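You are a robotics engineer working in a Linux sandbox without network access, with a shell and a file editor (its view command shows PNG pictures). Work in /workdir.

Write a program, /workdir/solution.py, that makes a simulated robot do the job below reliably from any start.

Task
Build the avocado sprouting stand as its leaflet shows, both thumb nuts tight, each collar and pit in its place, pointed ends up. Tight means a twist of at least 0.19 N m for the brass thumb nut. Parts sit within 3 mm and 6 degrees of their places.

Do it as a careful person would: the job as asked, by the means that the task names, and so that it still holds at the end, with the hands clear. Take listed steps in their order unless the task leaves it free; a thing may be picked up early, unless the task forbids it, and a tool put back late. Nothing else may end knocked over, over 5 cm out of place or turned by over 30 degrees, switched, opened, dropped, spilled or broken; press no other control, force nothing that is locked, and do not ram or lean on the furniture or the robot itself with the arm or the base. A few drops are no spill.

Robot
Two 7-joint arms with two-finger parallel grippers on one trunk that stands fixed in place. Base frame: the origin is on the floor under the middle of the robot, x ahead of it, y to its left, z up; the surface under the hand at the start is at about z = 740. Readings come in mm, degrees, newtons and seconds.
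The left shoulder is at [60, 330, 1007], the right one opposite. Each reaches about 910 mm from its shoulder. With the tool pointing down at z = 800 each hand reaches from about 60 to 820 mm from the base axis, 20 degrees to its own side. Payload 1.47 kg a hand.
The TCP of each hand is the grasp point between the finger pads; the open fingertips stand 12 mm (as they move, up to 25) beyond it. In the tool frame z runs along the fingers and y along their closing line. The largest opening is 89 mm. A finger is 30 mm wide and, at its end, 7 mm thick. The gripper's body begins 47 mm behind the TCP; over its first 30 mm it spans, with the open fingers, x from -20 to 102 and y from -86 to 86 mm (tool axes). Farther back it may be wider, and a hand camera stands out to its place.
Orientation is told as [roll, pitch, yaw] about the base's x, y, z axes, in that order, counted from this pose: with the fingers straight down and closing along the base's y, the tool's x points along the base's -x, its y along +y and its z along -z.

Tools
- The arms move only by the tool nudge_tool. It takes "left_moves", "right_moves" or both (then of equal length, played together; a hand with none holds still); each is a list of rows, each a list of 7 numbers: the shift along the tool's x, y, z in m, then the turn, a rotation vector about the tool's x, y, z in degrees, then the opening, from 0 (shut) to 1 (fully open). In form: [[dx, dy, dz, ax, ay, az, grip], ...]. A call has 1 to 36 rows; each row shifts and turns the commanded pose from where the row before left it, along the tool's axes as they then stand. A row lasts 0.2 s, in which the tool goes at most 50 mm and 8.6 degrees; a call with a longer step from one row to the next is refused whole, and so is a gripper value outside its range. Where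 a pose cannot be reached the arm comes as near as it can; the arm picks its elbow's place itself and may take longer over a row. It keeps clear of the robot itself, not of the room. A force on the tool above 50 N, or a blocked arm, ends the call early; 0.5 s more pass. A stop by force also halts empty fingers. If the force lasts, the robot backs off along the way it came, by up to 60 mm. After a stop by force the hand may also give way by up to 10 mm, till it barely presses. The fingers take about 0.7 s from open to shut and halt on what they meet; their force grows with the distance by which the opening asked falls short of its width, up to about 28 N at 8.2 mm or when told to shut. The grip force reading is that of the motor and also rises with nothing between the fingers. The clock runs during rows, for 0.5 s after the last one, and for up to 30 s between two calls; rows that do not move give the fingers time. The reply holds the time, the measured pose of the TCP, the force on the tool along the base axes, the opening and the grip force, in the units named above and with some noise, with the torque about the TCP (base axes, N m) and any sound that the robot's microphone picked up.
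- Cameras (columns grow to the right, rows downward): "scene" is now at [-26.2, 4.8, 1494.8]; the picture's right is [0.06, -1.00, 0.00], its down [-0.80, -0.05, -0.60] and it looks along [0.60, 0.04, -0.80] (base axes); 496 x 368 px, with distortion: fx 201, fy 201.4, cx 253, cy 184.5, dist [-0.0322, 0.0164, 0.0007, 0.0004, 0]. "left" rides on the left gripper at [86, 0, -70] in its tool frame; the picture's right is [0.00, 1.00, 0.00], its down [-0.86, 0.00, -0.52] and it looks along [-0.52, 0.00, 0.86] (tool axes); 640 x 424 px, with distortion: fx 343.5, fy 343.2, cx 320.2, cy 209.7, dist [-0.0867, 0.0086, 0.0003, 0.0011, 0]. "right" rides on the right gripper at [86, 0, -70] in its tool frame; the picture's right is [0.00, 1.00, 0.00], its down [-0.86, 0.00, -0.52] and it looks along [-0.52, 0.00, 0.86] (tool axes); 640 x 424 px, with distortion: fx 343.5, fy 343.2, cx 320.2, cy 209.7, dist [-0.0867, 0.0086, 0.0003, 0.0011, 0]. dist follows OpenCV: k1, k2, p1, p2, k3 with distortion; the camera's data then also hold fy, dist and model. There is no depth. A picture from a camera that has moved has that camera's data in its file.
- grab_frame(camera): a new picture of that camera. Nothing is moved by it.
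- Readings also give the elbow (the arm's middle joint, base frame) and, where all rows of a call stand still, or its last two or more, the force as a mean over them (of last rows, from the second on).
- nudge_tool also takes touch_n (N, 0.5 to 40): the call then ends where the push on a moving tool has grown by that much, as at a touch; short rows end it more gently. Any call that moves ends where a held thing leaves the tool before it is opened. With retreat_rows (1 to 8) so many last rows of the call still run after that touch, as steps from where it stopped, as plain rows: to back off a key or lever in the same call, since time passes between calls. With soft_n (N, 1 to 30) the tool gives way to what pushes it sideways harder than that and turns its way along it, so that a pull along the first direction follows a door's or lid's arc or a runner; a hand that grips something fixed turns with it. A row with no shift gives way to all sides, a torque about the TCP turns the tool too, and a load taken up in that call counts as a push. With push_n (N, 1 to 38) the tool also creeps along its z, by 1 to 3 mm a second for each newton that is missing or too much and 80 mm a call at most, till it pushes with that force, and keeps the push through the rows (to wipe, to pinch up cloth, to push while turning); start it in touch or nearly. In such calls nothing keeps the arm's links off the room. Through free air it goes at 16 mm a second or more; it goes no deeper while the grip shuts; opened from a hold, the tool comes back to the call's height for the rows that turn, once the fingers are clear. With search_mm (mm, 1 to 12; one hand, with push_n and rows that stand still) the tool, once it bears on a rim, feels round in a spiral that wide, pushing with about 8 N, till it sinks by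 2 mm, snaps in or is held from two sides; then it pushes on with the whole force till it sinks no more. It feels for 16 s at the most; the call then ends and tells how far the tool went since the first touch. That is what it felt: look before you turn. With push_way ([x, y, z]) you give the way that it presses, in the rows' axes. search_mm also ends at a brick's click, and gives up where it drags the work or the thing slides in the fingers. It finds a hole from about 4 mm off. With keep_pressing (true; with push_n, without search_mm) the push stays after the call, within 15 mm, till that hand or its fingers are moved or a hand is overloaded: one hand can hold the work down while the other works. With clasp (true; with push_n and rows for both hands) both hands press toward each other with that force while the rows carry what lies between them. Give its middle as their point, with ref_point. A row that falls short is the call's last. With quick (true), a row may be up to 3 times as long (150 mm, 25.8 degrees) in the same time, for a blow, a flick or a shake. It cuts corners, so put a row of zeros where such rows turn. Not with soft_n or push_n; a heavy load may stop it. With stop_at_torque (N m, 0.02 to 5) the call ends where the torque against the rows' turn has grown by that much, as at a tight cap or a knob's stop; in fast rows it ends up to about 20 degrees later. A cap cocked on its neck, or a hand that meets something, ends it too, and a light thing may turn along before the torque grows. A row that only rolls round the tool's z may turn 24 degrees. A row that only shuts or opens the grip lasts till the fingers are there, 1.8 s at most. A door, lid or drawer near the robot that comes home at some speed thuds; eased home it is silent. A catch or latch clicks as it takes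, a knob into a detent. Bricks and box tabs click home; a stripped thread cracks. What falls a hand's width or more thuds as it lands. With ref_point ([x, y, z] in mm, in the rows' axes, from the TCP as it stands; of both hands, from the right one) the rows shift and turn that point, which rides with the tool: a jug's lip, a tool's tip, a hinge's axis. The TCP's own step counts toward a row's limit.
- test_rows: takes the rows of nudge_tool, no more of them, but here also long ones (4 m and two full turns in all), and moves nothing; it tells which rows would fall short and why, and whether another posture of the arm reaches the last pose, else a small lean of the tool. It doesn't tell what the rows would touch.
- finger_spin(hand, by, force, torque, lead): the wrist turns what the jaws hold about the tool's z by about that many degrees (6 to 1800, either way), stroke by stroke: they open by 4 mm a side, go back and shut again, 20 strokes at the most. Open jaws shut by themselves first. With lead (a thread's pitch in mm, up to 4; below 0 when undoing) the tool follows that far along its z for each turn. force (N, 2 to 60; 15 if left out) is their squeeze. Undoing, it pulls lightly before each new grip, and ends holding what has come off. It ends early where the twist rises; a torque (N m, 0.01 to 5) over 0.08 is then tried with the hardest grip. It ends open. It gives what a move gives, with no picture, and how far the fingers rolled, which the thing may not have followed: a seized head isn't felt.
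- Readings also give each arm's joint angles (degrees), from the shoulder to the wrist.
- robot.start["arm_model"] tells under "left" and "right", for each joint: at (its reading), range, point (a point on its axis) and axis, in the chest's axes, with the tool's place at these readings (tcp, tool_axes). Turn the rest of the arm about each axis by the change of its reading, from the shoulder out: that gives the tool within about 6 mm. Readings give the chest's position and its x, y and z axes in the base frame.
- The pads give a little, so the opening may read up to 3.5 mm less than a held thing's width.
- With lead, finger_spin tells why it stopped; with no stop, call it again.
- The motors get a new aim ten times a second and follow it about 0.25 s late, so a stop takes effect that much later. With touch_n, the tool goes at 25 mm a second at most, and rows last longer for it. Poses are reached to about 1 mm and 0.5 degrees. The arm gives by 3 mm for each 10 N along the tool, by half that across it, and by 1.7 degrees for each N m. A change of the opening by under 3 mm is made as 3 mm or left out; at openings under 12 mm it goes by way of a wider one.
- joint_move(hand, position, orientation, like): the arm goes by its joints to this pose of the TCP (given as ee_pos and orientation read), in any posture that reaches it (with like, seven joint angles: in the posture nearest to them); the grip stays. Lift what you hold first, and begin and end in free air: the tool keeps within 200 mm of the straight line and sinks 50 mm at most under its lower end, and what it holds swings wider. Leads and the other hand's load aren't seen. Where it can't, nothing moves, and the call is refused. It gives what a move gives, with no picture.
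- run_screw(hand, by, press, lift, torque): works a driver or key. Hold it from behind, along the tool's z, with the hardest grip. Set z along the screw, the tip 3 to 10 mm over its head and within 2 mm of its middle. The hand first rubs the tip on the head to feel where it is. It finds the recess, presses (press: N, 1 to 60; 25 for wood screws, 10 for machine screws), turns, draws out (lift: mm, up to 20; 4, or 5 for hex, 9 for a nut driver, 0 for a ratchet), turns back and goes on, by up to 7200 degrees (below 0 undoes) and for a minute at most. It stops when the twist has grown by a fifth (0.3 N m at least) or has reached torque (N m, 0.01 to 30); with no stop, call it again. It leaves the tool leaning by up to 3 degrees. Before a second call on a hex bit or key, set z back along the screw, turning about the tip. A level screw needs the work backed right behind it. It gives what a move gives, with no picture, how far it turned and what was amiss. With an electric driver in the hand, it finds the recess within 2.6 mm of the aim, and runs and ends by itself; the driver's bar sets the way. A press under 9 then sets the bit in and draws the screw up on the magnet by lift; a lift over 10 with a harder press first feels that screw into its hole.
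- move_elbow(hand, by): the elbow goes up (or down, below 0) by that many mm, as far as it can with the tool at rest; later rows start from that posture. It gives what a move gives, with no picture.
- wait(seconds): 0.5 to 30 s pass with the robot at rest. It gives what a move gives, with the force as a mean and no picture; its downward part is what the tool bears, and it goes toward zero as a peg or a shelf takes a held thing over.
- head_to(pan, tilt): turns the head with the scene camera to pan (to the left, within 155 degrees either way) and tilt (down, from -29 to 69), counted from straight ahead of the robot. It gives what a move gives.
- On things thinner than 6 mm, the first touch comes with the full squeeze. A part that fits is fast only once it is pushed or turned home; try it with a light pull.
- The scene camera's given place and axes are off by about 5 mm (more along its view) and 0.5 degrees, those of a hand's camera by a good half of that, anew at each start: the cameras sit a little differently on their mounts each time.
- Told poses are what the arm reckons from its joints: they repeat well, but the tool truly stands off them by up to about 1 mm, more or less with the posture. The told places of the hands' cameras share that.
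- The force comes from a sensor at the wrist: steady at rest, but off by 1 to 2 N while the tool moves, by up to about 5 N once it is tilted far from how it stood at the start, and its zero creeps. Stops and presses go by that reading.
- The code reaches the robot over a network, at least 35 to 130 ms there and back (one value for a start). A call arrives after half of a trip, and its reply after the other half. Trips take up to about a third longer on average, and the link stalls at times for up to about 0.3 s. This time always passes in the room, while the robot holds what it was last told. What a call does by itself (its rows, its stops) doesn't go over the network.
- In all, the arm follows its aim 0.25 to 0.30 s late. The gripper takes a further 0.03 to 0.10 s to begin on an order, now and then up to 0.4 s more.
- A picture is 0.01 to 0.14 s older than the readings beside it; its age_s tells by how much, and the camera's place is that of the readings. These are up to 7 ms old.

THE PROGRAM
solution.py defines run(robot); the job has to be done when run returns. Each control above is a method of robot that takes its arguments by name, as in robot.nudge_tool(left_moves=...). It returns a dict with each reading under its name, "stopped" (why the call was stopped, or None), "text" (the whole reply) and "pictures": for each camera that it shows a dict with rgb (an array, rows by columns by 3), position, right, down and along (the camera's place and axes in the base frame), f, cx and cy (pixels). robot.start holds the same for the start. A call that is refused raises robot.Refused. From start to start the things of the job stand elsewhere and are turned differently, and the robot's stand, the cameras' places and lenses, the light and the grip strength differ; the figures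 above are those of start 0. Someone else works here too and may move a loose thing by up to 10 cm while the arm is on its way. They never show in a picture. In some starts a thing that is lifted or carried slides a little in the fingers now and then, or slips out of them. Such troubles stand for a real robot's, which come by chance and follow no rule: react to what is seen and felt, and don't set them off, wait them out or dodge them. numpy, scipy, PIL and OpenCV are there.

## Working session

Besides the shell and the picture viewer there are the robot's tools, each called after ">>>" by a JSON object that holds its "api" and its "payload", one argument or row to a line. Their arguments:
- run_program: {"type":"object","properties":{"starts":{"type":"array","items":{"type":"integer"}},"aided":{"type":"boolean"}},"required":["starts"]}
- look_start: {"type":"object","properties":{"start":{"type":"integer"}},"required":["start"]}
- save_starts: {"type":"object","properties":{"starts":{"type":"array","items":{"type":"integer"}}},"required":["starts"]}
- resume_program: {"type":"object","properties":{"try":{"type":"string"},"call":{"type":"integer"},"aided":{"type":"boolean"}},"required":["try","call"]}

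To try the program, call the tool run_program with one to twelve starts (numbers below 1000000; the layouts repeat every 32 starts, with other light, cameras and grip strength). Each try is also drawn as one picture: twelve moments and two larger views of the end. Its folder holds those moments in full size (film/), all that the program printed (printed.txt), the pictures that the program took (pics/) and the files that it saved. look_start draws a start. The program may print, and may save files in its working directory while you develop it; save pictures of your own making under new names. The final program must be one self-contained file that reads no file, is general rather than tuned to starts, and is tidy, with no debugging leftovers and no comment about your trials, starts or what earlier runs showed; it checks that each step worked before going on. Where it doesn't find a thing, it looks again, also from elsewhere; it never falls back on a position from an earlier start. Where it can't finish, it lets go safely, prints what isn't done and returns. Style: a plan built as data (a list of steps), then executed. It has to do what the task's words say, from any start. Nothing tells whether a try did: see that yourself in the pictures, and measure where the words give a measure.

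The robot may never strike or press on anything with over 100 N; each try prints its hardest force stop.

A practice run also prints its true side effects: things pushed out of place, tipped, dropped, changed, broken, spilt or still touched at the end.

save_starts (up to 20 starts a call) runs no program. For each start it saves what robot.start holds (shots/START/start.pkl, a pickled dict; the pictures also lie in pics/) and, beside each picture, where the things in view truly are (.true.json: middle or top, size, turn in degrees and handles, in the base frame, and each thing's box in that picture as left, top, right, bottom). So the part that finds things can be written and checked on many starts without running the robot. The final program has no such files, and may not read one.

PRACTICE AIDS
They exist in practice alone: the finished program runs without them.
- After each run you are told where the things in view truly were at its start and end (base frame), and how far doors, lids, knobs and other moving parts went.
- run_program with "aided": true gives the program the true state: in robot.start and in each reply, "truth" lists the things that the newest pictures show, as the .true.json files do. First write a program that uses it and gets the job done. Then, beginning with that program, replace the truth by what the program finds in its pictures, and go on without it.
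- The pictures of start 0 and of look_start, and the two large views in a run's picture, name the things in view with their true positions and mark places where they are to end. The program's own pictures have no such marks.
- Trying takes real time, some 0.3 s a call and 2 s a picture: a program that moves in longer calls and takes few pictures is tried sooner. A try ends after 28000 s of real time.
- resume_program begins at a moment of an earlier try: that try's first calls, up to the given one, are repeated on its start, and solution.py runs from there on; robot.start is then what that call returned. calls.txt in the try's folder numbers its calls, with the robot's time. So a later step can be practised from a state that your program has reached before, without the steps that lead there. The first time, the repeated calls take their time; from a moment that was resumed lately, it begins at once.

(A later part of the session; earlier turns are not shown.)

```bash
cd /workdir && cat src/70_planning.py
```

```text
# ---------------------------------------------------------------- planning

TIP_IN_VIEW = (-20, -10, 0, 10, 20, 30, 60)
DETOURS = ((0, 0, 0), (0, 120, 0), (0, -70, 0), (0, 0, 45), (45, 0, 0))
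THIN = STAKE, POST, PITS["sprouted"], PITS["leafy"]
HANDLES = {RAIL: (0, 20, 39), RACK: (0, 20, 40, 60, 80), BASE: (0, 20, 40, 60, 80), HOLDER: (0, 30), STAND: (120, 135)}


def grip_on(kind, pitch, along=0.0, lying=False):
    """The tool's pose in a part's frame when it holds the part with this pitch."""
    cos, sin = math.cos(math.radians(pitch)), abs(math.sin(math.radians(pitch)))
    aside = -np.clip(pitch / 4, -7, 7) if kind.height < 30 else 0.0
    if lying:
        along += math.copysign(max(0.0, 10 * sin + 15 * cos + 0.5 - kind.width / 2), pitch)
    turn = tool_turn(0, pitch)
    return frame((along, 0, kind.low + 10 * cos + (15 - abs(aside)) * sin) - turn @ (aside, 0, finger_reach(kind.width) - 10), turn)


def pinch_on(kind, pitch, aside, inset, skew=0.0):
    """Like grip_on, with the part's middle this far from the pads' centre line and from their end."""
    turn = rotation((skew, 0, 0)) @ tool_turn(0, pitch)
    return frame((0, 0, kind.middle) - turn @ (aside, 0, finger_reach(kind.width) - 1.5 - inset), turn)


def grip_across(kind, pitch, height, depth):
    """Like grip_on, for a part on its side: at this height on it, with the pads reaching so far past its axis at the most."""
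    turn = tool_turn(0, pitch)
    along = math.copysign(max(0.0, 10 * abs(turn[0, 2]) + 15 * abs(turn[2, 2]) - depth), pitch)
    return frame((along, 0, height) - turn @ (0, 0, finger_reach(kind.width) - 10), turn)


def either_way(sizes):
    return [value for size in sizes for value in sorted({size, -size}, reverse=True)]


def cheapest(options):
    return min(filter(None, options), key=lambda option: option.cost, default=None)


def tightness(distances):
    """What it costs to pass things at these distances."""
    return sum((12 - room) ** 2 / 10 + 20 / room - 20 / 12 if room >= 0.5 else math.inf for room in distances if room < 12)


class Grip:
    """A way to hold a part: the tool's pose in the part's frame, the turns about its axis to try and a cost of its own."""

    def __init__(self, tool, turns, cost=0.0, only_carries=False):
        self.tool, self.turns, self.cost = tool, turns, cost
        self.sets_upright = not only_carries and tool[2, 2] < -0.1 and abs(tool[2, 1]) < 0.1


@functools.lru_cache(maxsize=None)
def grips(kind, posture):
    if kind in HANDLES:
        return [Grip(flat(0, 0, higher, turn) @ grip_on(kind, pitch, along), (0,), (abs(along) - HANDLES[kind][0]) / 4 + 10 * higher)
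                for higher in (0, 2) for along in either_way(HANDLES[kind]) for turn in (0, 180)
                for pitch in either_way((0, 15, 30, 45) if kind is STAND else (0, 15))]
    turns = range(0, 360, 90 if kind.sides else 10 if posture == 1 else 15)
    pitches = (60, 50, 70, 40, 80) if posture else (0, 10, 20, 30, 40)
    if kind.layer == "pit":
        pitches = (*pitches, 100, 110, 120, 130, 140, 150) if posture else (40, 50, 60, 70) if kind is PITS["leafy"] else pitches
        behind_leaves = (40, 50) if kind is PITS["leafy"] else ()
        return [Grip(pinch_on(kind, pitch, -np.sign(pitch * (90 - abs(pitch))) * (15 - inset), inset, skew), turns,
                     cost + abs(skew) + 40 * (pitch in behind_leaves) + 5 * (pitch < 10))
                for inset, skews, cost in ((2.7, (0,), 0), (1.2, (0,), 20), (2.7, (15, 30), 10), (-0.3, (0,), 50))
                for skew in either_way(skews) if posture or not skew for pitch in either_way(pitches)]
    if posture and kind.height < 30:
        turning = [Grip(pinch_on(kind, pitch, aside, 3.0), turns, abs(aside)) for aside in either_way((0, 4, 8, 11))
                   for pitch in either_way((55, 60, 35, 30, 90) if posture == 1 else (150, 145, 125, 120))]
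        return turning + [Grip(kind.rest(2) @ grip.tool, turns) for grip in grips(kind, 0) if posture == 2]
    if kind is STAKE:
        raising = [Grip(frame((0, 0, -24 * lying)) @ grip_on(kind, pitch, lying=lying), turns,
                        60 * (lying > posture) + 50 * (pitch not in TIP_IN_VIEW))
                   for lying in (False, True)[posture > 0:] for pitch in either_way(range(30 * lying, 71, 10))]
    else:
        raising = [Grip(grip_on(kind, pitch, lying=posture > 0), turns) for pitch in either_way(pitches)]
    heights = kind.middle + {POST: 17, VASE: 32, STAKE: 42}.get(kind, 0) * np.array(either_way((0, 1, 2) if kind is STAKE else (0, 1)))
    depths = {kind.width / 2 - 0.5: 0, **{POST: {5.0: 15, -1.0: 25}, VASE: {5.0: 15}}.get(kind, {})}
    return raising + [Grip(grip_across(kind, pitch, height, depth), turns, cost + abs(height - kind.middle) / 4, only_carries=True)
                      for depth, cost in depths.items() if posture for height in heights for pitch in either_way((90, 70, 110, 50, 130))]


def rake_with(turn):
    """A way to lay the shut fingers on a part's top: with their tip's lower edge a little beyond its middle."""
    edge = -np.sign(turn[2].round(3)) * (15, 7, finger_reach(0) - 1.5)
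    return Grip(frame(11 * unit(turn[:, 2] * (1, 1, 0)) - 4 * UP - turn @ edge, turn), range(0, 360, 5), abs(edge[0]))


RAKES = [rake_with(tool_turn(0, *slant * np.array(way))) for slant in (45, 55, 65) for way in ((0, 1), (0, -1), (1, 0))]


class Stance:
    """One way for a hand to be at a part: the tool's pose, how wide the fingers are and which way they leave."""

    def __init__(self, cost, turn, tool, opening, way):
        self.cost, self.turn, self.tool, self.opening, self.way = cost, turn, tool, opening, way


class Move:
    """How one hand takes a part up and sets it down, in its place (final) or on the table. The other hand may fetch it for this one."""

    def __init__(self, part, goal, hand, grip, pick, place):
        self.part, self.goal, self.hand, self.grip, self.pick, self.place = part, goal, hand, grip, pick, place
        self.cost = grip.cost + pick.cost + place.cost
        self.final, self.fetch = grip not in RAKES, None


class Planner:
    EASY = 70.0
    HOPELESS = 170.0

    def __init__(self, scene, hands):
        self.scene, self.hands = scene, hands
        self.answers = {}

    def rise(self, part, pose):
        """How far a part has to go up from a pose to be free."""
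        cloud = moved(pose, part.kind.core)
        return next((z for z in range(10, 130, 4) if self.scene.clearance(cloud + z * UP, part) > 8), 130)

    def in_the_way(self, part, pose):
        """The loose parts that lie in or over a part's room at this pose. What only touches it where it is does not count."""
        cloud = moved(pose, part.kind.core) + np.arange(0, 90, 8)[:, None, None] * UP
        touching = self.scene.distances(cloud[0], part) if pose is part.pose else {}
        return [thing for thing, distance in self.scene.distances(cloud[1:].reshape(-1, 3), part).items()
                if distance < min(touching.get(thing, 0.0), 0.0) - 1 and thing.movable and thing.pose[2, 3] > pose[2, 3] - thing.kind.width
                and not (part.kind is RAIL and thing.kind in COLLARS.values())]

    def crowding(self, part, pose, tool, opening, way):
        """What it costs to bring the gripper this way to this pose and to close it there."""
        sweep = np.array([0, 12, 30, 60])[:, None, None] * way
        points = moved(tool, gripper_cloud(round(opening))) + sweep
        room = [3 * (points[0, :, 2].min() - TABLE - 1)]
        for thing, distance in self.scene.distances(points.reshape(-1, 3), part, 16.0).items() if room[0] > 0.5 else ():
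            if distance > 2 and thing.kind in THIN:
                cloud = (moved(thing.pose, thing.kind.cloud) - sweep).reshape(-1, 3)
                distance = min(distance, *(solid.distance(cloud, tool) for solid in GRIPPER_SOLIDS))
            room.append(distance - 2 * (thing.goal is None))
        if part.kind is PITS["leafy"]:
            room.append(part.kind.solids[-1].distance(points.reshape(-1, 3), pose))
        if part.kind.height > 60:
            room.append(part.kind.solids[-1 - (part.kind is PITS["leafy"])].distance(
                points[:, -len(GRIPPER_BODY):].reshape(-1, 3), pose) + 4)
        if min(room) < 0.5 or self.scene.clearance(moved(tool, gripper_cloud(round(min(opening, part.kind.width)))), part) < -0.6:
            return math.inf
        return tightness(room)

    def reachable(self, hand, pose, grip, rise):
        """The turns in which a hand can hold a part at this pose and lift it, each as (effort, turn, tool), the easiest first."""
        options = []
        for turn in grip.turns:
            tool = pose @ flat(0, 0, 0, turn) @ grip.tool
            slant = angle_between(tool[:3, 2], -UP)
            if slant < (82 if tool[2, 3] > TABLE + 150 else 72):
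                spare, twist = hand.spare_reach(shifted(tool, rise * UP)), abs(hand.twist(tool))
                if spare > 4 and twist < (150 if slant < 25 else 110):
                    options.append(((slant / 12) ** 2 + (twist / 60) ** 2 + 60 / spare, turn, tool))
        return sorted(options, key=lambda option: option[0])

    def stance(self, hand, part, pose, grip, rise, limit):
        """The best stance of a hand at a part in this pose that costs less than limit, or None."""
        question = hand, part, pose.tobytes(), grip, tuple(thing.pose.tobytes() for thing in self.scene.things if thing is not part)
        tried, best = self.answers.get(question, (0.0, None))
        if not best and limit > tried:
            bound = limit
            for effort, turn, tool in self.reachable(hand, pose, grip, rise):
                effort += tightness([self.scene.headroom(hand.forearm(tool), part)]) if effort < bound - 0.5 else 0.0
                for room, narrowness in ((22, 0), (12, 3)):
                    opening = min(part.kind.width + room, FULL_OPENING)
                    for way in (UP, -tool[:3, 2])[:1 + (tool[2, 2] > -0.99)]:
                        if effort + narrowness < bound - 0.5:
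                            cost = effort + narrowness + self.crowding(part, pose, tool, opening, way)
                            if cost < bound:
                                best, bound = Stance(cost, turn, tool, opening, way), cost
            self.answers[question] = limit, best
        return best if best and best.cost < limit else None

    def transfer(self, part, goal, upright_tool=False, limit=HOPELESS):
        """The best way to take a part from where it is to a goal with one hand, or None."""
        if self.in_the_way(part, part.pose) or self.in_the_way(part, goal):
            return None
        rises = self.rise(part, part.pose), self.rise(part, goal)
        best = None
        for grip in grips(part.kind, posture_of(part.pose)):
            usable = tilt(goal) > 45 or grip.sets_upright and (grip.tool[2, 2] < -0.999 or not upright_tool)
            for hand in self.hands if usable else ():
                pick = self.stance(hand, part, part.pose, grip, rises[0], limit - grip.cost)
                place = pick and self.stance(hand, part, goal, grip, rises[1], limit - grip.cost - pick.cost)
                if place:
                    best = Move(part, goal, hand, grip, pick, place)
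                    limit = best.cost
        return best

    def handover(self, rail, goal):
        """The best way for one hand to fetch the overturned rail and for the other to bring it to a goal, or None."""

        def ways(pose):
            rise = self.rise(rail, pose)
            for hand, grip in itertools.product(self.hands, grips(RAIL, 0)):
                stance = grip.tool[2, 2] < -0.999 and self.stance(hand, rail, pose, grip, rise, self.HOPELESS)
                if stance:
                    yield Move(rail, goal, hand, grip, stance, stance)

        pairs = [(fetch, move) for fetch, move in itertools.product(ways(rail.pose), ways(goal)) if fetch.hand is not move.hand
                 and fetch.grip.tool[0, 0] * move.grip.tool[0, 0] > 0 and abs(fetch.grip.tool[0, 3] - move.grip.tool[0, 3]) > 55]
        if not pairs or self.in_the_way(rail, rail.pose) or self.in_the_way(rail, goal):
            return None
        fetch, move = min(pairs, key=lambda pair: pair[0].cost + pair[1].cost)
        move.fetch, move.cost = fetch, (fetch.cost + move.cost) / 2
        return move

    def hardship(self, part, limit=HOPELESS):
        """What it costs at the least to take a part up; the limit if that is not less."""
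        rise = self.rise(part, part.pose)
        for grip in () if self.in_the_way(part, part.pose) else grips(part.kind, posture_of(part.pose)):
            for hand in self.hands:
                stance = self.stance(hand, part, part.pose, grip, rise, limit - grip.cost)
                limit = grip.cost + stance.cost if stance else limit
        return limit

    def can_be_taken(self, part, limit=HOPELESS):
        return self.hardship(part, limit) < limit

    def misplacement(self, board, step=0.0):
        """What it costs if a board stands near the table's edge after a step, or so that it has to be slid back in the end."""
        astray = self.scene.astray(board.kind, step)
        return 30 * (astray > 0) + astray + max(0.0, 150 - self.scene.inland(board.pose[None, :3, 3] + step)) / 5

    def shove(self, thing, measure, worth):
        """The slide of a board or a part that brings a measure of hardship lowest, if that is under worth; or None."""
        start, load = thing.pose, [thing, *self.scene.riders(thing)]
        cloud = moved(start, np.vstack([solid.cloud(5) for solid in thing.kind.solids]))
        present = self.scene.distances(cloud, thing)
        best = None
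        for length, way in itertools.product((SHOVE / 2, SHOVE, 1.7 * SHOVE, 2.5 * SHOVE), range(0, 360, 30)):
            step = length * compass(way)
            goal = shifted(start, step)
            swept = self.scene.distances(np.vstack([cloud + step * share for share in (0.25, 0.5, 0.75, 1)]), thing)
            rest = length / 4 + self.misplacement(thing, step)
            if (rest < worth and self.scene.inland(goal[None, :3, 3]) > 50
                    and all(room > min(present.get(other, 4), 4) - 0.5 for other, room in swept.items() if other not in load)):
                with self.scene.carried(thing, goal):
                    rest += measure(worth)
                move = rest < worth and (self.rake if thing.movable else self.slide)(thing, goal)
                if move:
                    best, worth, move.final, move.cost = move, rest, False, move.cost + rest
        return best

    def slide(self, board, goal):
        """The best way to grip a board and slide it to a goal, or None."""
        best, limit = None, self.HOPELESS
        held = Thing(STAND, board.pose) if self.scene.kind_of(board) is STAND else board
        for grip in grips(held.kind, 0):
            for hand in self.hands:
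                pick = self.stance(hand, held, board.pose, grip, 0, limit - grip.cost)
                with self.scene.carried(board, goal):
                    place = pick and self.stance(hand, held, goal, grip, 0, limit - grip.cost - pick.cost)
                if place:
                    best = Move(board, goal, hand, grip, pick, place)
                    limit = best.cost
        return best

    def touching(self, hand, part, pose, tool, way):
        """What it costs to bring the shut fingers this way onto a part."""
        return tightness([self.scene.headroom(hand.forearm(tool), part)]) + self.crowding(part, pose, tool, 0, way)

    def rake(self, part, goal):
        """The best way to lay the shut fingers on a part, clear of any root and shoot, and to draw it back to a goal; or None."""
        step, best, limit = (goal - part.pose)[:3, 3], None, self.HOPELESS
        middle = moved(part.pose, (0, 0, part.kind.middle))
        top = frame(middle + (part.kind.width if posture_of(part.pose) == 1 else part.kind.height) / 2 * UP)
        for grip, hand in itertools.product(RAKES, self.hands) if top[2, 3] < TABLE + 55 else ():
            for effort, turn, tool in self.reachable(hand, top, grip, RAKE_ROOM):
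                effort += grip.cost + tightness(solid.distance(moved(tool, gripper_cloud(0)), part.pose) for solid in part.kind.solids[3:])
                for way in (UP, -tool[:3, 2]) if angle_between(step, -tool[:3, 2] * (1, 1, 0)) < 50 else ():
                    cost = effort
                    for share in (0, 1, 0.35, 0.7):
                        if cost < limit:
                            there = [shifted(pose, share * step) for pose in (part.pose, tool)]
                            cost = max(cost, effort + self.touching(hand, part, *there, UP if share else way))
                    if cost < limit:
                        stance = Stance((cost - grip.cost) / 2, turn, tool, 0.0, way)
                        best, limit = Move(part, goal, hand, grip, stance, stance), cost
        return best

    def pressing(self, part, pose):
        """The best way to press on a built-in part with the shut fingers, or None."""
        moves = []
        for hand, roll in itertools.product(self.hands, either_way((0, 20, 30, 40))):
            slant = tool_turn(0, 0, roll)
            grip = Grip(frame(part.kind.height * UP - slant @ (0, -6 * np.sign(roll), finger_reach(0)), slant), range(0, 360, 15))
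            for effort, turn, tool in self.reachable(hand, pose, grip, 40):
                effort += self.touching(hand, part, pose, tool, UP)
                stance = Stance(effort / 2, turn, tool, 0.0, UP)
                moves.append(effort < self.HOPELESS and Move(part, pose, hand, grip, stance, stance))
        return cheapest(moves)

    @staticmethod
    def rests(part, posture, x, y):
        """The poses in which a part may be set down at a spot. A small one that is turned over is let go of just above it."""
        lift = TURNING_ROOM * (posture != posture_of(part.pose) and part.kind.height < 30)
        yaws = range(0, 360, 45) if posture == 1 else (heading(part.pose[:, 0]),)
        return [flat(x, y, TABLE + lift, yaw) @ part.kind.rest(posture) for yaw in yaws]

    def free_spots(self, part, posture, shun):
        """Poses on the open table, far from those to shun, where a part can be set down; the roomiest first."""
        spots = []
        for x in range(360, 721, 40):
            for y in range(-400, 401, 40):
                bare = (np.linalg.norm(self.scene.clutter - (x, y), axis=1) > 90).all()
                far = all(gap(frame((x, y, 0)), other) > 150 for other in shun)
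                for pose in self.rests(part, posture, x, y) if bare and far else ():
                    cloud = moved(pose, part.kind.cloud)
                    room = min([self.scene.inland(cloud[::5]) - 30, 70, *self.scene.distances(cloud, part, 70.0).values()])
                    if room > 15:
                        spots.append((pose, room - math.hypot(x - 500, y) / 12))
        return [pose for pose, _ in sorted(spots, key=second, reverse=True)]

    def aside(self, part, onward, shun=(), limit=math.inf):
        """A move to a free spot on the table, with the cost of going on from there; None if that is not under the limit.

        A fallen part is turned toward upright on the way. Where that is hard, it may be carried as it lies.
        """
        present = posture_of(part.pose)
        best = self.relay(part, max(present - 1, int(not part.kind.stands)), onward, shun, limit)
        if present and part.kind.stands and (not best or best.cost > self.EASY):
            return self.relay(part, present, onward, shun, best.cost - 35 if best else limit) or best
        return best

    def relay(self, part, posture, onward, shun, limit):
        start, found, least = part.pose, [], self.hardship(part) + 20
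        for spot in self.free_spots(part, posture, shun)[:120] if least < min(limit, self.HOPELESS) else ():
            part.pose = spot
            rest = onward()
            part.pose = start
            move = rest is not None and self.transfer(part, spot, limit=min(limit - rest - 20, self.HOPELESS))
            if move:
                move.final, move.cost = False, move.cost + rest + 20
            if move or rest is not None and least + rest > limit - 20:
                found.append(move)
            if len(found) > 5 or move and move.cost < self.EASY:
                break
        return cheapest(found)

    def drawing_out(self, part):
        """A move that draws a part to where it can be gripped or, first, one that takes the rack or the stake out of its way; or None."""
        racks = self.scene.loose(RACK)
        riders = [thing for rack in racks for thing in self.scene.riders(rack) if thing is not part]
        with self.scene.cleared(racks + riders):
            free = self.shove(part, lambda limit: self.hardship(part, limit), self.HOPELESS)

        def measure(limit):
            move = self.rake(part, free.goal)
            with self.scene.carried(part, free.goal):
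                return (move.cost + self.hardship(part)) / 2 if move else limit

        return free and (cheapest(self.shove(rack, measure, measure(2 * self.HOPELESS) - 30) for rack in racks)
                         or self.rake(part, free.goal)
                         or cheapest(self.aside(stake, lambda: 0.0, [part.pose]) for stake in riders if stake.kind is STAKE))

    def unblocked(self, parts, own_move, places=(), depth=2):
        """The best move that one of these parts has or, if it has no good one, the move of a thing that is in its way."""
        best = cheapest(map(own_move, parts))
        for part in parts if depth and (not best or best.cost > 2 * self.EASY) else ():
            for other in self.scene.neighbours((part.pose, *places), part)[:4]:
                with self.scene.cleared([other]):
                    freed = own_move(part)
                if freed and (not best or freed.cost + 40 < best.cost):
                    shun = part.pose, freed.goal, self.scene.base.pose
                    best = cheapest([best, self.unblocked([other], lambda thing: self.aside(thing, lambda: freed.cost, shun),
                                                          depth=0 if best else depth - 1)])
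            present = self.hardship(part)
            for board in self.scene.boards(part) if present > self.EASY and (not best or best.part is part or not best.part.kind.stands) else ():
                best = self.shove(board, lambda limit: self.hardship(part, limit), present - 30) or best
        return best

    def next_move(self, parts, goal, upright_tool):
        """The move that best brings one of these parts nearer to the goal, straight or by way of the table."""

        def onward(part):
            posture = posture_of(part.pose)
            if posture and part.kind.height < 30:
                turns = (self.transfer(part, pose) for pose in self.rests(part, posture - 1, *part.pose[:2, 3]))
                return next((move.cost + 30 * posture for move in turns if move and move.cost < self.EASY), None)
            move = self.transfer(part, goal, upright_tool)
            return move and move.cost

        def own_move(part):
            move = self.transfer(part, goal, upright_tool)
            if move and move.cost < self.EASY or self.in_the_way(part, goal):
                return move
            return self.aside(part, lambda: onward(part), limit=move.cost if move else math.inf) or move

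        self.answers.clear()
        if parts[0].overturned:
            return self.unblocked(parts, lambda rail: self.handover(rail, goal), (goal,))
        return (cheapest(self.transfer(part, goal, upright_tool, self.EASY) for part in parts) or self.unblocked(parts, own_move, (goal,))
                or cheapest(map(self.drawing_out, parts)))

    def room_making(self, places):
        """A move for a part that the growing stand would hem in, or None."""
        base = self.scene.base
        self.answers.clear()

        def remoteness(_):
            tools = [base.pose @ place.goal @ frame((0, 0, 30), TOOL_DOWN) for place in places if place.kind is NUT]
            return 4 * max(0.0, 40 - min(max(hand.spare_reach(tool) for hand in self.hands) for tool in tools))

        nearer = remoteness(0) > 120 and self.shove(base, remoteness, remoteness(0))
        if nearer:
            return nearer
        for part in [thing for thing in self.scene.things if thing.movable]:
            first = next(index for index, place in enumerate(places) if place.kind is part.kind)

            def onward():
                with self.scene.filled(places[:first]):
                    move = self.transfer(part, base.pose @ places[first].goal, part.kind is NUT)
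                return move and move.cost

            cloud = moved(part.pose, part.kind.cloud)
            if BASE.solids[0].distance(cloud, base.pose) < 90:
                with self.scene.filled(places[:first]):
                    free = self.can_be_taken(part, self.EASY / 2) and STAND_ROOM.distance(cloud, base.pose) > 0
                move = not free and self.unblocked([part], lambda thing: self.aside(thing, onward))
                if move:
                    return move
        return None

    def route(self, hand, goal):
        """Poses that take a hand, with what it holds, to a goal over all that is in the way.

        A detour tells how far the way is drawn toward the robot at first, midway and at last.
        """
        cloud = np.vstack([gripper_cloud(width) for width in {round(hand.opening), round(hand.opening if hand.part else hand.asked)}])
        if hand.part:
            cloud = np.vstack([cloud, moved(hand.hold, hand.part.kind.cloud)])

        def clearance(pose):
            return min(self.scene.clearance(moved(pose, cloud), hand.part), self.scene.headroom(hand.forearm(pose), hand.part) + 8)

        start, spare = hand.aim, 90 if hand.strained else 15
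        leaving, arriving = (min(16.0, clearance(pose) - 1) for pose in (start, goal))
        (*way_out, start), (*way_in, goal) = (self.scene.from_under(pose, cloud) for pose in (start, goal))
        lowest = max(start[2, 3], goal[2, 3])
        best = -math.inf, None
        for height, (first, midway, last) in itertools.product(np.arange(lowest, max(1240, lowest + 1), 25), DETOURS):
            up, down = way_out + hand.climb(start, height, spare, first), (way_in + hand.climb(goal, height, spare, last))[::-1]
            middle = shifted(hand.line(up[-1], down[0], count=2)[0], (-midway, 0, 0))
            across = [up[-1], hand.within_reach(hand.clear_of_shoulder(middle), spare), down[0]]
            slack = 0.0
            for corners, need, worst in ((up, leaving, -11.0), (across, 16.0, -math.inf), (down, arriving, -math.inf)):
                for pose in hand.through(corners, 15.0):
                    if slack > best[0]:
                        slack = min(slack, max(clearance(pose) - need, worst))
            if slack > best[0]:
                best = slack, up + across + down
            if slack == 0:
                break
        if best[0] < -12:
            raise Trouble("there is no free way for the hand")
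        return hand.through(best[1])
```

```bash
cd /workdir && cp solution.py solution_046.py && rm -rf src_046 && cp -r src src_046 && python -c "import solution; print(len(solution.PLAN))" && tail -5 solution.py; df -h /workdir | tail -1
```

```text
21
    except MISHAPS as trouble:
        print(f"Stopped because {trouble}. Not done: {', '.join(name for name, _, _ in pending)}.")
    finally:
        with contextlib.suppress(*MISHAPS):
            builder.clear_off()
/dev/vda        252G   17G   65G  21% /
```

>>> {"api": "run_program", "payload": {
  "starts": [500,501,502,503,504,505,506,507]
}}

```text
start 500: the program ran to its end; ended at 1089 s after 420 calls; force stops 0; side effects: none; picture: runs/046_start500/film.png
truly, at the start (base frame, mm): sprouting stand base middle [643.0, -40.0, 751.0], turned -85.0 degrees; stand post middle [544.0, 199.0, 791.0], turned -85.0 degrees; stand post middle [548.0, 143.0, 791.0], turned -85.0 degrees; vase rail middle [457.0, -244.0, 758.0], turned -80.0 degrees; glass vase middle [618.0, 210.0, 790.0], turned -89.0 degrees; white pit collar middle [569.0, -374.0, 749.0], turned -64.0 degrees; bare avocado pit middle [708.0, -334.0, 809.0], turned -66.0 degrees; glass vase middle [526.0, 281.0, 790.0], turned 20.0 degrees; teal pit collar middle [445.0, -324.0, 749.0], turned 99.0 degrees; sprouted avocado pit middle [733.0, -389.0, 807.0], turned -66.0 degrees; glass vase middle [746.0, -97.0, 790.0], turned -77.0 degrees; yellow pit collar middle [598.0, -261.0, 749.0], turned 90.0 degrees; leafy avocado pit middle [666.0, -426.0, 753.0], turned -2.0 degrees; bamboo stake middle [747.0, -422.0, 852.0], turned -66.0 degrees; brass thumb nut middle [414.0, 153.0, 748.0], turned 14.0 degrees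; brass thumb nut middle [733.0, -25.0, 748.0], turned -55.0 degrees
truly, at the end (base frame, mm): sprouting stand base middle [643.0, -39.0, 751.0], turned -85.0 degrees; stand post middle [654.0, -169.0, 793.0], turned -88.0 degrees; stand post middle [633.0, 91.0, 793.0], turned 2.0 degrees; vase rail middle [643.0, -39.0, 824.0], turned -85.0 degrees; glass vase middle [643.0, -39.0, 806.0], turned -115.0 degrees; white pit collar middle [637.0, 39.0, 857.0], turned -14.0 degrees; bare avocado pit middle [637.0, 39.0, 874.0], turned 13.0 degrees; glass vase middle [637.0, 38.0, 806.0], turned -36.0 degrees; teal pit collar middle [644.0, -39.0, 857.0], turned 149.0 degrees; sprouted avocado pit middle [644.0, -39.0, 871.0], turned -18.0 degrees; glass vase middle [650.0, -118.0, 806.0], turned -42.0 degrees; yellow pit collar middle [650.0, -117.0, 857.0], turned 139.0 degrees; leafy avocado pit middle [649.0, -116.0, 893.0], turned 87.0 degrees; bamboo stake middle [668.0, -77.0, 846.0], turned 13.0 degrees; brass thumb nut middle [633.0, 91.0, 837.0], turned 7.0 degrees; brass thumb nut middle [654.0, -169.0, 837.0], turned -18.0 degrees
Trouble with the leafy pit: the part does not sit right.
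The stand is built.

start 501: the program ran to its end; ended at 1294 s after 506 calls; force stops 0; side effects: none; picture: runs/046_start501/film.png
truly, at the start (base frame, mm): sprouting stand base middle [634.0, 31.0, 751.0], turned -90.0 degrees; stand post middle [535.0, 291.0, 791.0], turned -90.0 degrees; stand post middle [534.0, 235.0, 791.0], turned -90.0 degrees; vase rail middle [461.0, -235.0, 754.0], turned 77.0 degrees; glass vase middle [684.0, 233.0, 790.0], turned 176.0 degrees; white pit collar middle [635.0, -383.0, 749.0], turned 76.0 degrees; bare avocado pit middle [725.0, -283.0, 809.0], turned -90.0 degrees; glass vase middle [421.0, 245.0, 790.0], turned -145.0 degrees; teal pit collar middle [615.0, -196.0, 749.0], turned -108.0 degrees; sprouted avocado pit middle [725.0, -343.0, 807.0], turned -90.0 degrees; glass vase middle [730.0, -1.0, 790.0], turned 26.0 degrees; yellow pit collar middle [732.0, -132.0, 749.0], turned -149.0 degrees; leafy avocado pit middle [665.0, -311.0, 758.0], turned -18.0 degrees; bamboo stake middle [725.0, -378.0, 852.0], turned -90.0 degrees; brass thumb nut middle [719.0, 311.0, 748.0], turned -107.0 degrees; brass thumb nut middle [664.0, 310.0, 748.0], turned 20.0 degrees
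truly, at the end (base frame, mm): sprouting stand base middle [633.0, 30.0, 751.0], turned -90.0 degrees; stand post middle [632.0, -100.0, 793.0], turned -93.0 degrees; stand post middle [634.0, 160.0, 793.0], turned -3.0 degrees; vase rail middle [633.0, 30.0, 824.0], turned -90.0 degrees; glass vase middle [634.0, 30.0, 806.0], turned 146.0 degrees; white pit collar middle [633.0, 108.0, 857.0], turned 150.0 degrees; bare avocado pit middle [633.0, 108.0, 874.0], turned -90.0 degrees; glass vase middle [633.0, 107.0, 806.0], turned 171.0 degrees; teal pit collar middle [633.0, 30.0, 857.0], turned -93.0 degrees; sprouted avocado pit middle [634.0, 30.0, 871.0], turned 104.0 degrees; glass vase middle [633.0, -48.0, 806.0], turned 55.0 degrees; yellow pit collar middle [633.0, -47.0, 857.0], turned -45.0 degrees; leafy avocado pit middle [634.0, -46.0, 893.0], turned 97.0 degrees; bamboo stake middle [653.0, -10.0, 846.0], turned -135.0 degrees; brass thumb nut middle [634.0, 160.0, 837.0], turned -163.0 degrees; brass thumb nut middle [632.0, -100.0, 837.0], turned -40.0 degrees
Trouble with the rail: the fingers did not close on the part.
Trouble with the sprouted pit: the part does not sit right.
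The stand is built.

start 502: the program ran to its end; ended at 1490 s after 600 calls; force stops 0; side effects: none; picture: runs/046_start502/film.png
truly, at the start (base frame, mm): sprouting stand base middle [642.0, 65.0, 751.0], turned -95.0 degrees; stand post middle [651.0, 358.0, 791.0], turned -100.0 degrees; stand post middle [641.0, 303.0, 791.0], turned -100.0 degrees; vase rail middle [540.0, -208.0, 760.0], turned 4.0 degrees; glass vase middle [378.0, 197.0, 790.0], turned 135.0 degrees; white pit collar middle [591.0, -220.0, 749.0], turned -90.0 degrees; bare avocado pit middle [741.0, -185.0, 809.0], turned -90.0 degrees; glass vase middle [729.0, 362.0, 790.0], turned 123.0 degrees; teal pit collar middle [569.0, -131.0, 749.0], turned -96.0 degrees; sprouted avocado pit middle [741.0, -245.0, 807.0], turned -90.0 degrees; glass vase middle [740.0, 119.0, 790.0], turned -83.0 degrees; yellow pit collar middle [565.0, -298.0, 749.0], turned -167.0 degrees; leafy avocado pit middle [835.0, -231.0, 755.0], turned -25.0 degrees; bamboo stake middle [741.0, -280.0, 852.0], turned -90.0 degrees; brass thumb nut middle [537.0, 427.0, 748.0], turned -174.0 degrees; brass thumb nut middle [548.0, 329.0, 748.0], turned 58.0 degrees
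truly, at the end (base frame, mm): sprouting stand base middle [641.0, 66.0, 751.0], turned -95.0 degrees; stand post middle [630.0, -64.0, 793.0], turned -97.0 degrees; stand post middle [651.0, 195.0, 793.0], turned 174.0 degrees; vase rail middle [641.0, 66.0, 824.0], turned -95.0 degrees; glass vase middle [648.0, 143.0, 806.0], turned 100.0 degrees; white pit collar middle [647.0, 143.0, 857.0], turned -80.0 degrees; bare avocado pit middle [647.0, 143.0, 874.0], turned -5.0 degrees; glass vase middle [641.0, 65.0, 806.0], turned 74.0 degrees; teal pit collar middle [641.0, 64.0, 857.0], turned -71.0 degrees; sprouted avocado pit middle [641.0, 64.0, 871.0], turned 43.0 degrees; glass vase middle [635.0, -12.0, 806.0], turned -133.0 degrees; yellow pit collar middle [635.0, -12.0, 857.0], turned -127.0 degrees; leafy avocado pit middle [633.0, -11.0, 893.0], turned 151.0 degrees; bamboo stake middle [659.0, 25.0, 846.0], turned -154.0 degrees; brass thumb nut middle [630.0, -64.0, 837.0], turned 133.0 degrees; brass thumb nut middle [651.0, 195.0, 837.0], turned 8.0 degrees
truly, parts that move: brown carton left bottom flap turns from 90 (shut) to 0 (open) degrees: 0 at the start, 0 to 0 on the way, 0 at the end
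Trouble with the white collar: the fingers did not close on the part.
Trouble with the bare pit: the part does not sit right.
Trouble with the stake: the part is not where it was seen.
Trouble with the stake: the stand is not where it was.
Trouble with the last check: the part does not sit right.
The stand is built.

start 503: the program ran to its end; ended at 1319 s after 533 calls; force stops 0; side effects: none; picture: runs/046_start503/film.png
truly, at the start (base frame, mm): sprouting stand base middle [636.0, 91.0, 751.0], turned -91.0 degrees; stand post middle [416.0, 262.0, 791.0], turned -94.0 degrees; stand post middle [412.0, 206.0, 791.0], turned -94.0 degrees; vase rail middle [511.0, -198.0, 757.0], turned 155.0 degrees; glass vase middle [737.0, 134.0, 790.0], turned -134.0 degrees; white pit collar middle [586.0, -191.0, 749.0], turned -80.0 degrees; bare avocado pit middle [728.0, -198.0, 809.0], turned -97.0 degrees; glass vase middle [563.0, 482.0, 790.0], turned 79.0 degrees; teal pit collar middle [734.0, 48.0, 749.0], turned 107.0 degrees; sprouted avocado pit middle [720.0, -257.0, 807.0], turned -97.0 degrees; glass vase middle [748.0, 337.0, 790.0], turned 42.0 degrees; yellow pit collar middle [521.0, -117.0, 749.0], turned -80.0 degrees; leafy avocado pit middle [561.0, -92.0, 757.0], turned 79.0 degrees; bamboo stake middle [716.0, -293.0, 852.0], turned -97.0 degrees; brass thumb nut middle [408.0, 367.0, 748.0], turned -93.0 degrees; brass thumb nut middle [565.0, 274.0, 748.0], turned 26.0 degrees
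truly, at the end (base frame, mm): sprouting stand base middle [634.0, 92.0, 751.0], turned -91.0 degrees; stand post middle [632.0, -38.0, 793.0], turned -94.0 degrees; stand post middle [637.0, 222.0, 793.0], turned -4.0 degrees; vase rail middle [635.0, 93.0, 824.0], turned -91.0 degrees; glass vase middle [633.0, 14.0, 806.0], turned -180.0 degrees; white pit collar middle [636.0, 171.0, 857.0], turned -80.0 degrees; bare avocado pit middle [637.0, 171.0, 874.0], turned -131.0 degrees; glass vase middle [637.0, 170.0, 806.0], turned -4.0 degrees; teal pit collar middle [634.0, 93.0, 857.0], turned 77.0 degrees; sprouted avocado pit middle [634.0, 93.0, 871.0], turned 4.0 degrees; glass vase middle [634.0, 93.0, 806.0], turned -4.0 degrees; yellow pit collar middle [634.0, 15.0, 857.0], turned -80.0 degrees; leafy avocado pit middle [631.0, 15.0, 893.0], turned 156.0 degrees; bamboo stake middle [655.0, 53.0, 846.0], turned -158.0 degrees; brass thumb nut middle [638.0, 222.0, 837.0], turned -129.0 degrees; brass thumb nut middle [632.0, -38.0, 837.0], turned -78.0 degrees
Trouble with making room around the base: the part slipped out of the fingers.
Trouble with the thumb nut at the NEW end: the part slipped out of the fingers.
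Trouble with the bare pit: the part does not sit right.
Trouble with the sprouted pit: the part does not sit right.
Trouble with the leafy pit: the part slipped out of the fingers.
The stand is built.

start 504: the program ran to its end; ended at 1399 s after 599 calls; force stops 0; side effects: none; picture: runs/046_start504/film.png
truly, at the start (base frame, mm): sprouting stand base middle [646.0, 40.0, 751.0], turned -90.0 degrees; stand post middle [568.0, 358.0, 791.0], turned -103.0 degrees; stand post middle [555.0, 303.0, 791.0], turned -103.0 degrees; vase rail middle [542.0, -7.0, 762.0], turned 84.0 degrees; glass vase middle [807.0, 319.0, 790.0], turned 62.0 degrees; white pit collar middle [512.0, -300.0, 749.0], turned -35.0 degrees; bare avocado pit middle [718.0, -234.0, 809.0], turned -91.0 degrees; glass vase middle [704.0, 360.0, 790.0], turned 17.0 degrees; teal pit collar middle [742.0, -29.0, 749.0], turned -15.0 degrees; sprouted avocado pit middle [717.0, -294.0, 807.0], turned -91.0 degrees; glass vase middle [735.0, 145.0, 790.0], turned 136.0 degrees; yellow pit collar middle [612.0, -207.0, 749.0], turned -92.0 degrees; leafy avocado pit middle [428.0, -45.0, 755.0], turned -168.0 degrees; bamboo stake middle [717.0, -330.0, 852.0], turned -91.0 degrees; brass thumb nut middle [663.0, 279.0, 748.0], turned -94.0 degrees; brass thumb nut middle [383.0, 183.0, 748.0], turned 106.0 degrees
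truly, at the end (base frame, mm): sprouting stand base middle [645.0, 41.0, 751.0], turned -90.0 degrees; stand post middle [646.0, 171.0, 793.0], turned 178.0 degrees; stand post middle [643.0, -89.0, 793.0], turned -93.0 degrees; vase rail middle [645.0, 41.0, 824.0], turned -90.0 degrees; glass vase middle [644.0, -38.0, 806.0], turned 0.0 degrees; white pit collar middle [645.0, 119.0, 857.0], turned 10.0 degrees; bare avocado pit middle [645.0, 119.0, 874.0], turned 160.0 degrees; glass vase middle [646.0, 119.0, 806.0], turned -44.0 degrees; teal pit collar middle [645.0, 41.0, 857.0], turned 33.0 degrees; sprouted avocado pit middle [645.0, 41.0, 871.0], turned -4.0 degrees; glass vase middle [645.0, 41.0, 806.0], turned 105.0 degrees; yellow pit collar middle [645.0, -37.0, 857.0], turned -61.0 degrees; leafy avocado pit middle [644.0, -36.0, 893.0], turned 49.0 degrees; bamboo stake middle [665.0, 2.0, 846.0], turned -44.0 degrees; brass thumb nut middle [643.0, -89.0, 837.0], turned -72.0 degrees; brass thumb nut middle [646.0, 171.0, 837.0], turned 105.0 degrees
truly, parts that move: brown carton left bottom flap turns from 90 (shut) to 0 (open) degrees: 0 at the start, 0 to 0 on the way, 0 at the end
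Trouble with the thumb nut at the IN LEAF end: the part slipped out of the fingers.
Trouble with the teal collar: the fingers did not close on the part.
Trouble with the bare pit: the part does not sit right.
Trouble with the sprouted pit: the part does not sit right.
Trouble with the leafy pit: the part slipped out of the fingers.
Trouble with the leafy pit: the part does not sit right.
The stand is built.

start 505: the program ran to its end; ended at 1150 s after 436 calls; force stops 0; side effects: none; picture: runs/046_start505/film.png
truly, at the start (base frame, mm): sprouting stand base middle [646.0, -10.0, 751.0], turned -90.0 degrees; stand post middle [521.0, 259.0, 791.0], turned -76.0 degrees; stand post middle [534.0, 205.0, 791.0], turned -76.0 degrees; vase rail middle [442.0, -132.0, 762.0], turned -140.0 degrees; glass vase middle [624.0, 228.0, 790.0], turned 6.0 degrees; white pit collar middle [644.0, -298.0, 749.0], turned 98.0 degrees; bare avocado pit middle [741.0, -285.0, 809.0], turned -90.0 degrees; glass vase middle [536.0, 342.0, 790.0], turned -109.0 degrees; teal pit collar middle [407.0, -117.0, 749.0], turned 68.0 degrees; sprouted avocado pit middle [741.0, -345.0, 807.0], turned -90.0 degrees; glass vase middle [402.0, 202.0, 790.0], turned -141.0 degrees; yellow pit collar middle [439.0, -235.0, 749.0], turned -66.0 degrees; leafy avocado pit middle [656.0, -213.0, 755.0], turned 135.0 degrees; bamboo stake middle [741.0, -381.0, 852.0], turned -90.0 degrees; brass thumb nut middle [434.0, 299.0, 748.0], turned 33.0 degrees; brass thumb nut middle [405.0, 25.0, 748.0], turned -164.0 degrees
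truly, at the end (base frame, mm): sprouting stand base middle [645.0, -10.0, 751.0], turned -90.0 degrees; stand post middle [645.0, 120.0, 793.0], turned -3.0 degrees; stand post middle [645.0, -140.0, 793.0], turned -93.0 degrees; vase rail middle [645.0, -10.0, 824.0], turned -90.0 degrees; glass vase middle [645.0, -89.0, 806.0], turned -39.0 degrees; white pit collar middle [645.0, 68.0, 857.0], turned 175.0 degrees; bare avocado pit middle [645.0, 68.0, 874.0], turned -105.0 degrees; glass vase middle [646.0, -10.0, 806.0], turned -154.0 degrees; teal pit collar middle [645.0, -10.0, 857.0], turned 82.0 degrees; sprouted avocado pit middle [645.0, -10.0, 871.0], turned -16.0 degrees; glass vase middle [645.0, 67.0, 806.0], turned 175.0 degrees; yellow pit collar middle [645.0, -89.0, 857.0], turned -35.0 degrees; leafy avocado pit middle [645.0, -87.0, 893.0], turned 81.0 degrees; bamboo stake middle [666.0, -49.0, 846.0], turned -30.0 degrees; brass thumb nut middle [645.0, -140.0, 837.0], turned -11.0 degrees; brass thumb nut middle [645.0, 120.0, 837.0], turned -149.0 degrees
Trouble with the leafy pit: the part does not sit right.
The stand is built.

start 506: the program ran to its end; ended at 1038 s after 414 calls; force stops 0; side effects: none; picture: runs/046_start506/film.png
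truly, at the start (base frame, mm): sprouting stand base middle [658.0, -44.0, 751.0], turned -99.0 degrees; stand post middle [518.0, 217.0, 791.0], turned -90.0 degrees; stand post middle [518.0, 161.0, 791.0], turned -90.0 degrees; vase rail middle [530.0, -63.0, 762.0], turned -91.0 degrees; glass vase middle [686.0, 266.0, 790.0], turned -110.0 degrees; white pit collar middle [841.0, -333.0, 749.0], turned 71.0 degrees; bare avocado pit middle [746.0, -320.0, 809.0], turned -87.0 degrees; glass vase middle [445.0, 133.0, 790.0], turned 179.0 degrees; teal pit collar middle [660.0, -286.0, 749.0], turned -66.0 degrees; sprouted avocado pit middle [749.0, -380.0, 807.0], turned -87.0 degrees; glass vase middle [397.0, -13.0, 790.0], turned -166.0 degrees; yellow pit collar middle [488.0, -282.0, 749.0], turned -103.0 degrees; leafy avocado pit middle [395.0, -235.0, 758.0], turned 29.0 degrees; bamboo stake middle [751.0, -416.0, 852.0], turned -87.0 degrees; brass thumb nut middle [366.0, 278.0, 748.0], turned -117.0 degrees; brass thumb nut middle [681.0, 149.0, 748.0], turned 139.0 degrees
truly, at the end (base frame, mm): sprouting stand base middle [657.0, -45.0, 751.0], turned -99.0 degrees; stand post middle [677.0, 84.0, 793.0], turned -11.0 degrees; stand post middle [638.0, -173.0, 793.0], turned -101.0 degrees; vase rail middle [658.0, -44.0, 824.0], turned -99.0 degrees; glass vase middle [646.0, -122.0, 806.0], turned -163.0 degrees; white pit collar middle [670.0, 33.0, 857.0], turned 137.0 degrees; bare avocado pit middle [670.0, 33.0, 874.0], turned -96.0 degrees; glass vase middle [669.0, 33.0, 806.0], turned 141.0 degrees; teal pit collar middle [658.0, -44.0, 857.0], turned -42.0 degrees; sprouted avocado pit middle [658.0, -44.0, 871.0], turned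 -6.0 degrees; glass vase middle [658.0, -44.0, 806.0], turned -175.0 degrees; yellow pit collar middle [646.0, -121.0, 857.0], turned -66.0 degrees; leafy avocado pit middle [644.0, -120.0, 893.0], turned 150.0 degrees; bamboo stake middle [672.0, -86.0, 846.0], turned -34.0 degrees; brass thumb nut middle [677.0, 84.0, 837.0], turned -142.0 degrees; brass thumb nut middle [638.0, -173.0, 837.0], turned 67.0 degrees
Trouble with the teal collar: the part is not where it was seen.
The stand is built.

start 507: the program ran to its end; ended at 1486 s after 657 calls; force stops 0; side effects: none; picture: runs/046_start507/film.png
truly, at the start (base frame, mm): sprouting stand base middle [646.0, 90.0, 751.0], turned -90.0 degrees; stand post middle [625.0, 399.0, 791.0], turned -93.0 degrees; stand post middle [623.0, 343.0, 791.0], turned -93.0 degrees; vase rail middle [401.0, 29.0, 749.0], turned -117.0 degrees; glass vase middle [753.0, 346.0, 790.0], turned 104.0 degrees; white pit collar middle [742.0, -15.0, 749.0], turned 17.0 degrees; bare avocado pit middle [741.0, -185.0, 809.0], turned -90.0 degrees; glass vase middle [743.0, 72.0, 790.0], turned -25.0 degrees; teal pit collar middle [549.0, -162.0, 749.0], turned -167.0 degrees; sprouted avocado pit middle [741.0, -245.0, 807.0], turned -90.0 degrees; glass vase middle [729.0, 185.0, 790.0], turned 6.0 degrees; yellow pit collar middle [458.0, -215.0, 749.0], turned 165.0 degrees; leafy avocado pit middle [621.0, -228.0, 757.0], turned -161.0 degrees; bamboo stake middle [741.0, -280.0, 852.0], turned -90.0 degrees; brass thumb nut middle [531.0, 292.0, 748.0], turned -92.0 degrees; brass thumb nut middle [609.0, 271.0, 748.0], turned 108.0 degrees
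truly, at the end (base frame, mm): sprouting stand base middle [636.0, 95.0, 751.0], turned -93.0 degrees; stand post middle [642.0, 225.0, 793.0], turned 175.0 degrees; stand post middle [630.0, -35.0, 793.0], turned -95.0 degrees; vase rail middle [637.0, 95.0, 824.0], turned -92.0 degrees; glass vase middle [640.0, 173.0, 806.0], turned 39.0 degrees; white pit collar middle [639.0, 173.0, 857.0], turned -11.0 degrees; bare avocado pit middle [639.0, 173.0, 874.0], turned -108.0 degrees; glass vase middle [637.0, 95.0, 806.0], turned -58.0 degrees; teal pit collar middle [637.0, 94.0, 857.0], turned 170.0 degrees; sprouted avocado pit middle [637.0, 94.0, 871.0], turned -2.0 degrees; glass vase middle [633.0, 17.0, 806.0], turned 24.0 degrees; yellow pit collar middle [632.0, 17.0, 857.0], turned -167.0 degrees; leafy avocado pit middle [632.0, 17.0, 893.0], turned 100.0 degrees; bamboo stake middle [656.0, 55.0, 846.0], turned -122.0 degrees; brass thumb nut middle [642.0, 225.0, 837.0], turned -126.0 degrees; brass thumb nut middle [630.0, -35.0, 837.0], turned -42.0 degrees
truly, parts that move: brown carton left bottom flap turns from 90 (shut) to 0 (open) degrees: 0 at the start, 0 to 0 on the way, 0 at the end; brown carton left wall turns from 90 (shut) to 0 (open) degrees: 2 at the start, 2 to 2 on the way, 2 at the end
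Trouble with the vase at NEW: the part slipped out of the fingers.
Trouble with the vase at IN LEAF: the part does not go into its place.
Trouble with the white collar: the fingers did not close on the part.
Trouble with the white collar: the part has shifted.
Trouble with the white collar: the part has shifted.
Trouble with the bare pit: the part does not sit right.
Trouble with the bare pit: the part does not sit right.
Trouble with the leafy pit: the part does not sit right.
The stand is built.
```

```bash
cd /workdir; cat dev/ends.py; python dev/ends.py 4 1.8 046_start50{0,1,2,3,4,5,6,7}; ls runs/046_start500
```

```text
# ends.py cols scale pattern..: last small moment of each film -> pics/m.png
import sys,glob,cv2,numpy as np
fs=[f for p in sys.argv[3:] for f in sorted(glob.glob(f'/workdir/runs/{p}*/film.png'))]; c=int(sys.argv[1]); s=float(sys.argv[2]); ims=[]
for f in fs:
    im=cv2.resize(cv2.imread(f)[420:560,1020:1220],None,fx=s,fy=s,interpolation=cv2.INTER_CUBIC); cv2.putText(im,f.split('/')[-2].replace('start',''),(2,12),0,.42,(0,0,200),1); ims.append(im)
ims+=[0*ims[0]]*(-len(ims)%c); cv2.imwrite('/workdir/pics/m.png',np.vstack([np.hstack(ims[i:i+c]) for i in range(0,len(ims),c)]))
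calls.txt
film
film.png
pics
printed.txt
solution.py
```

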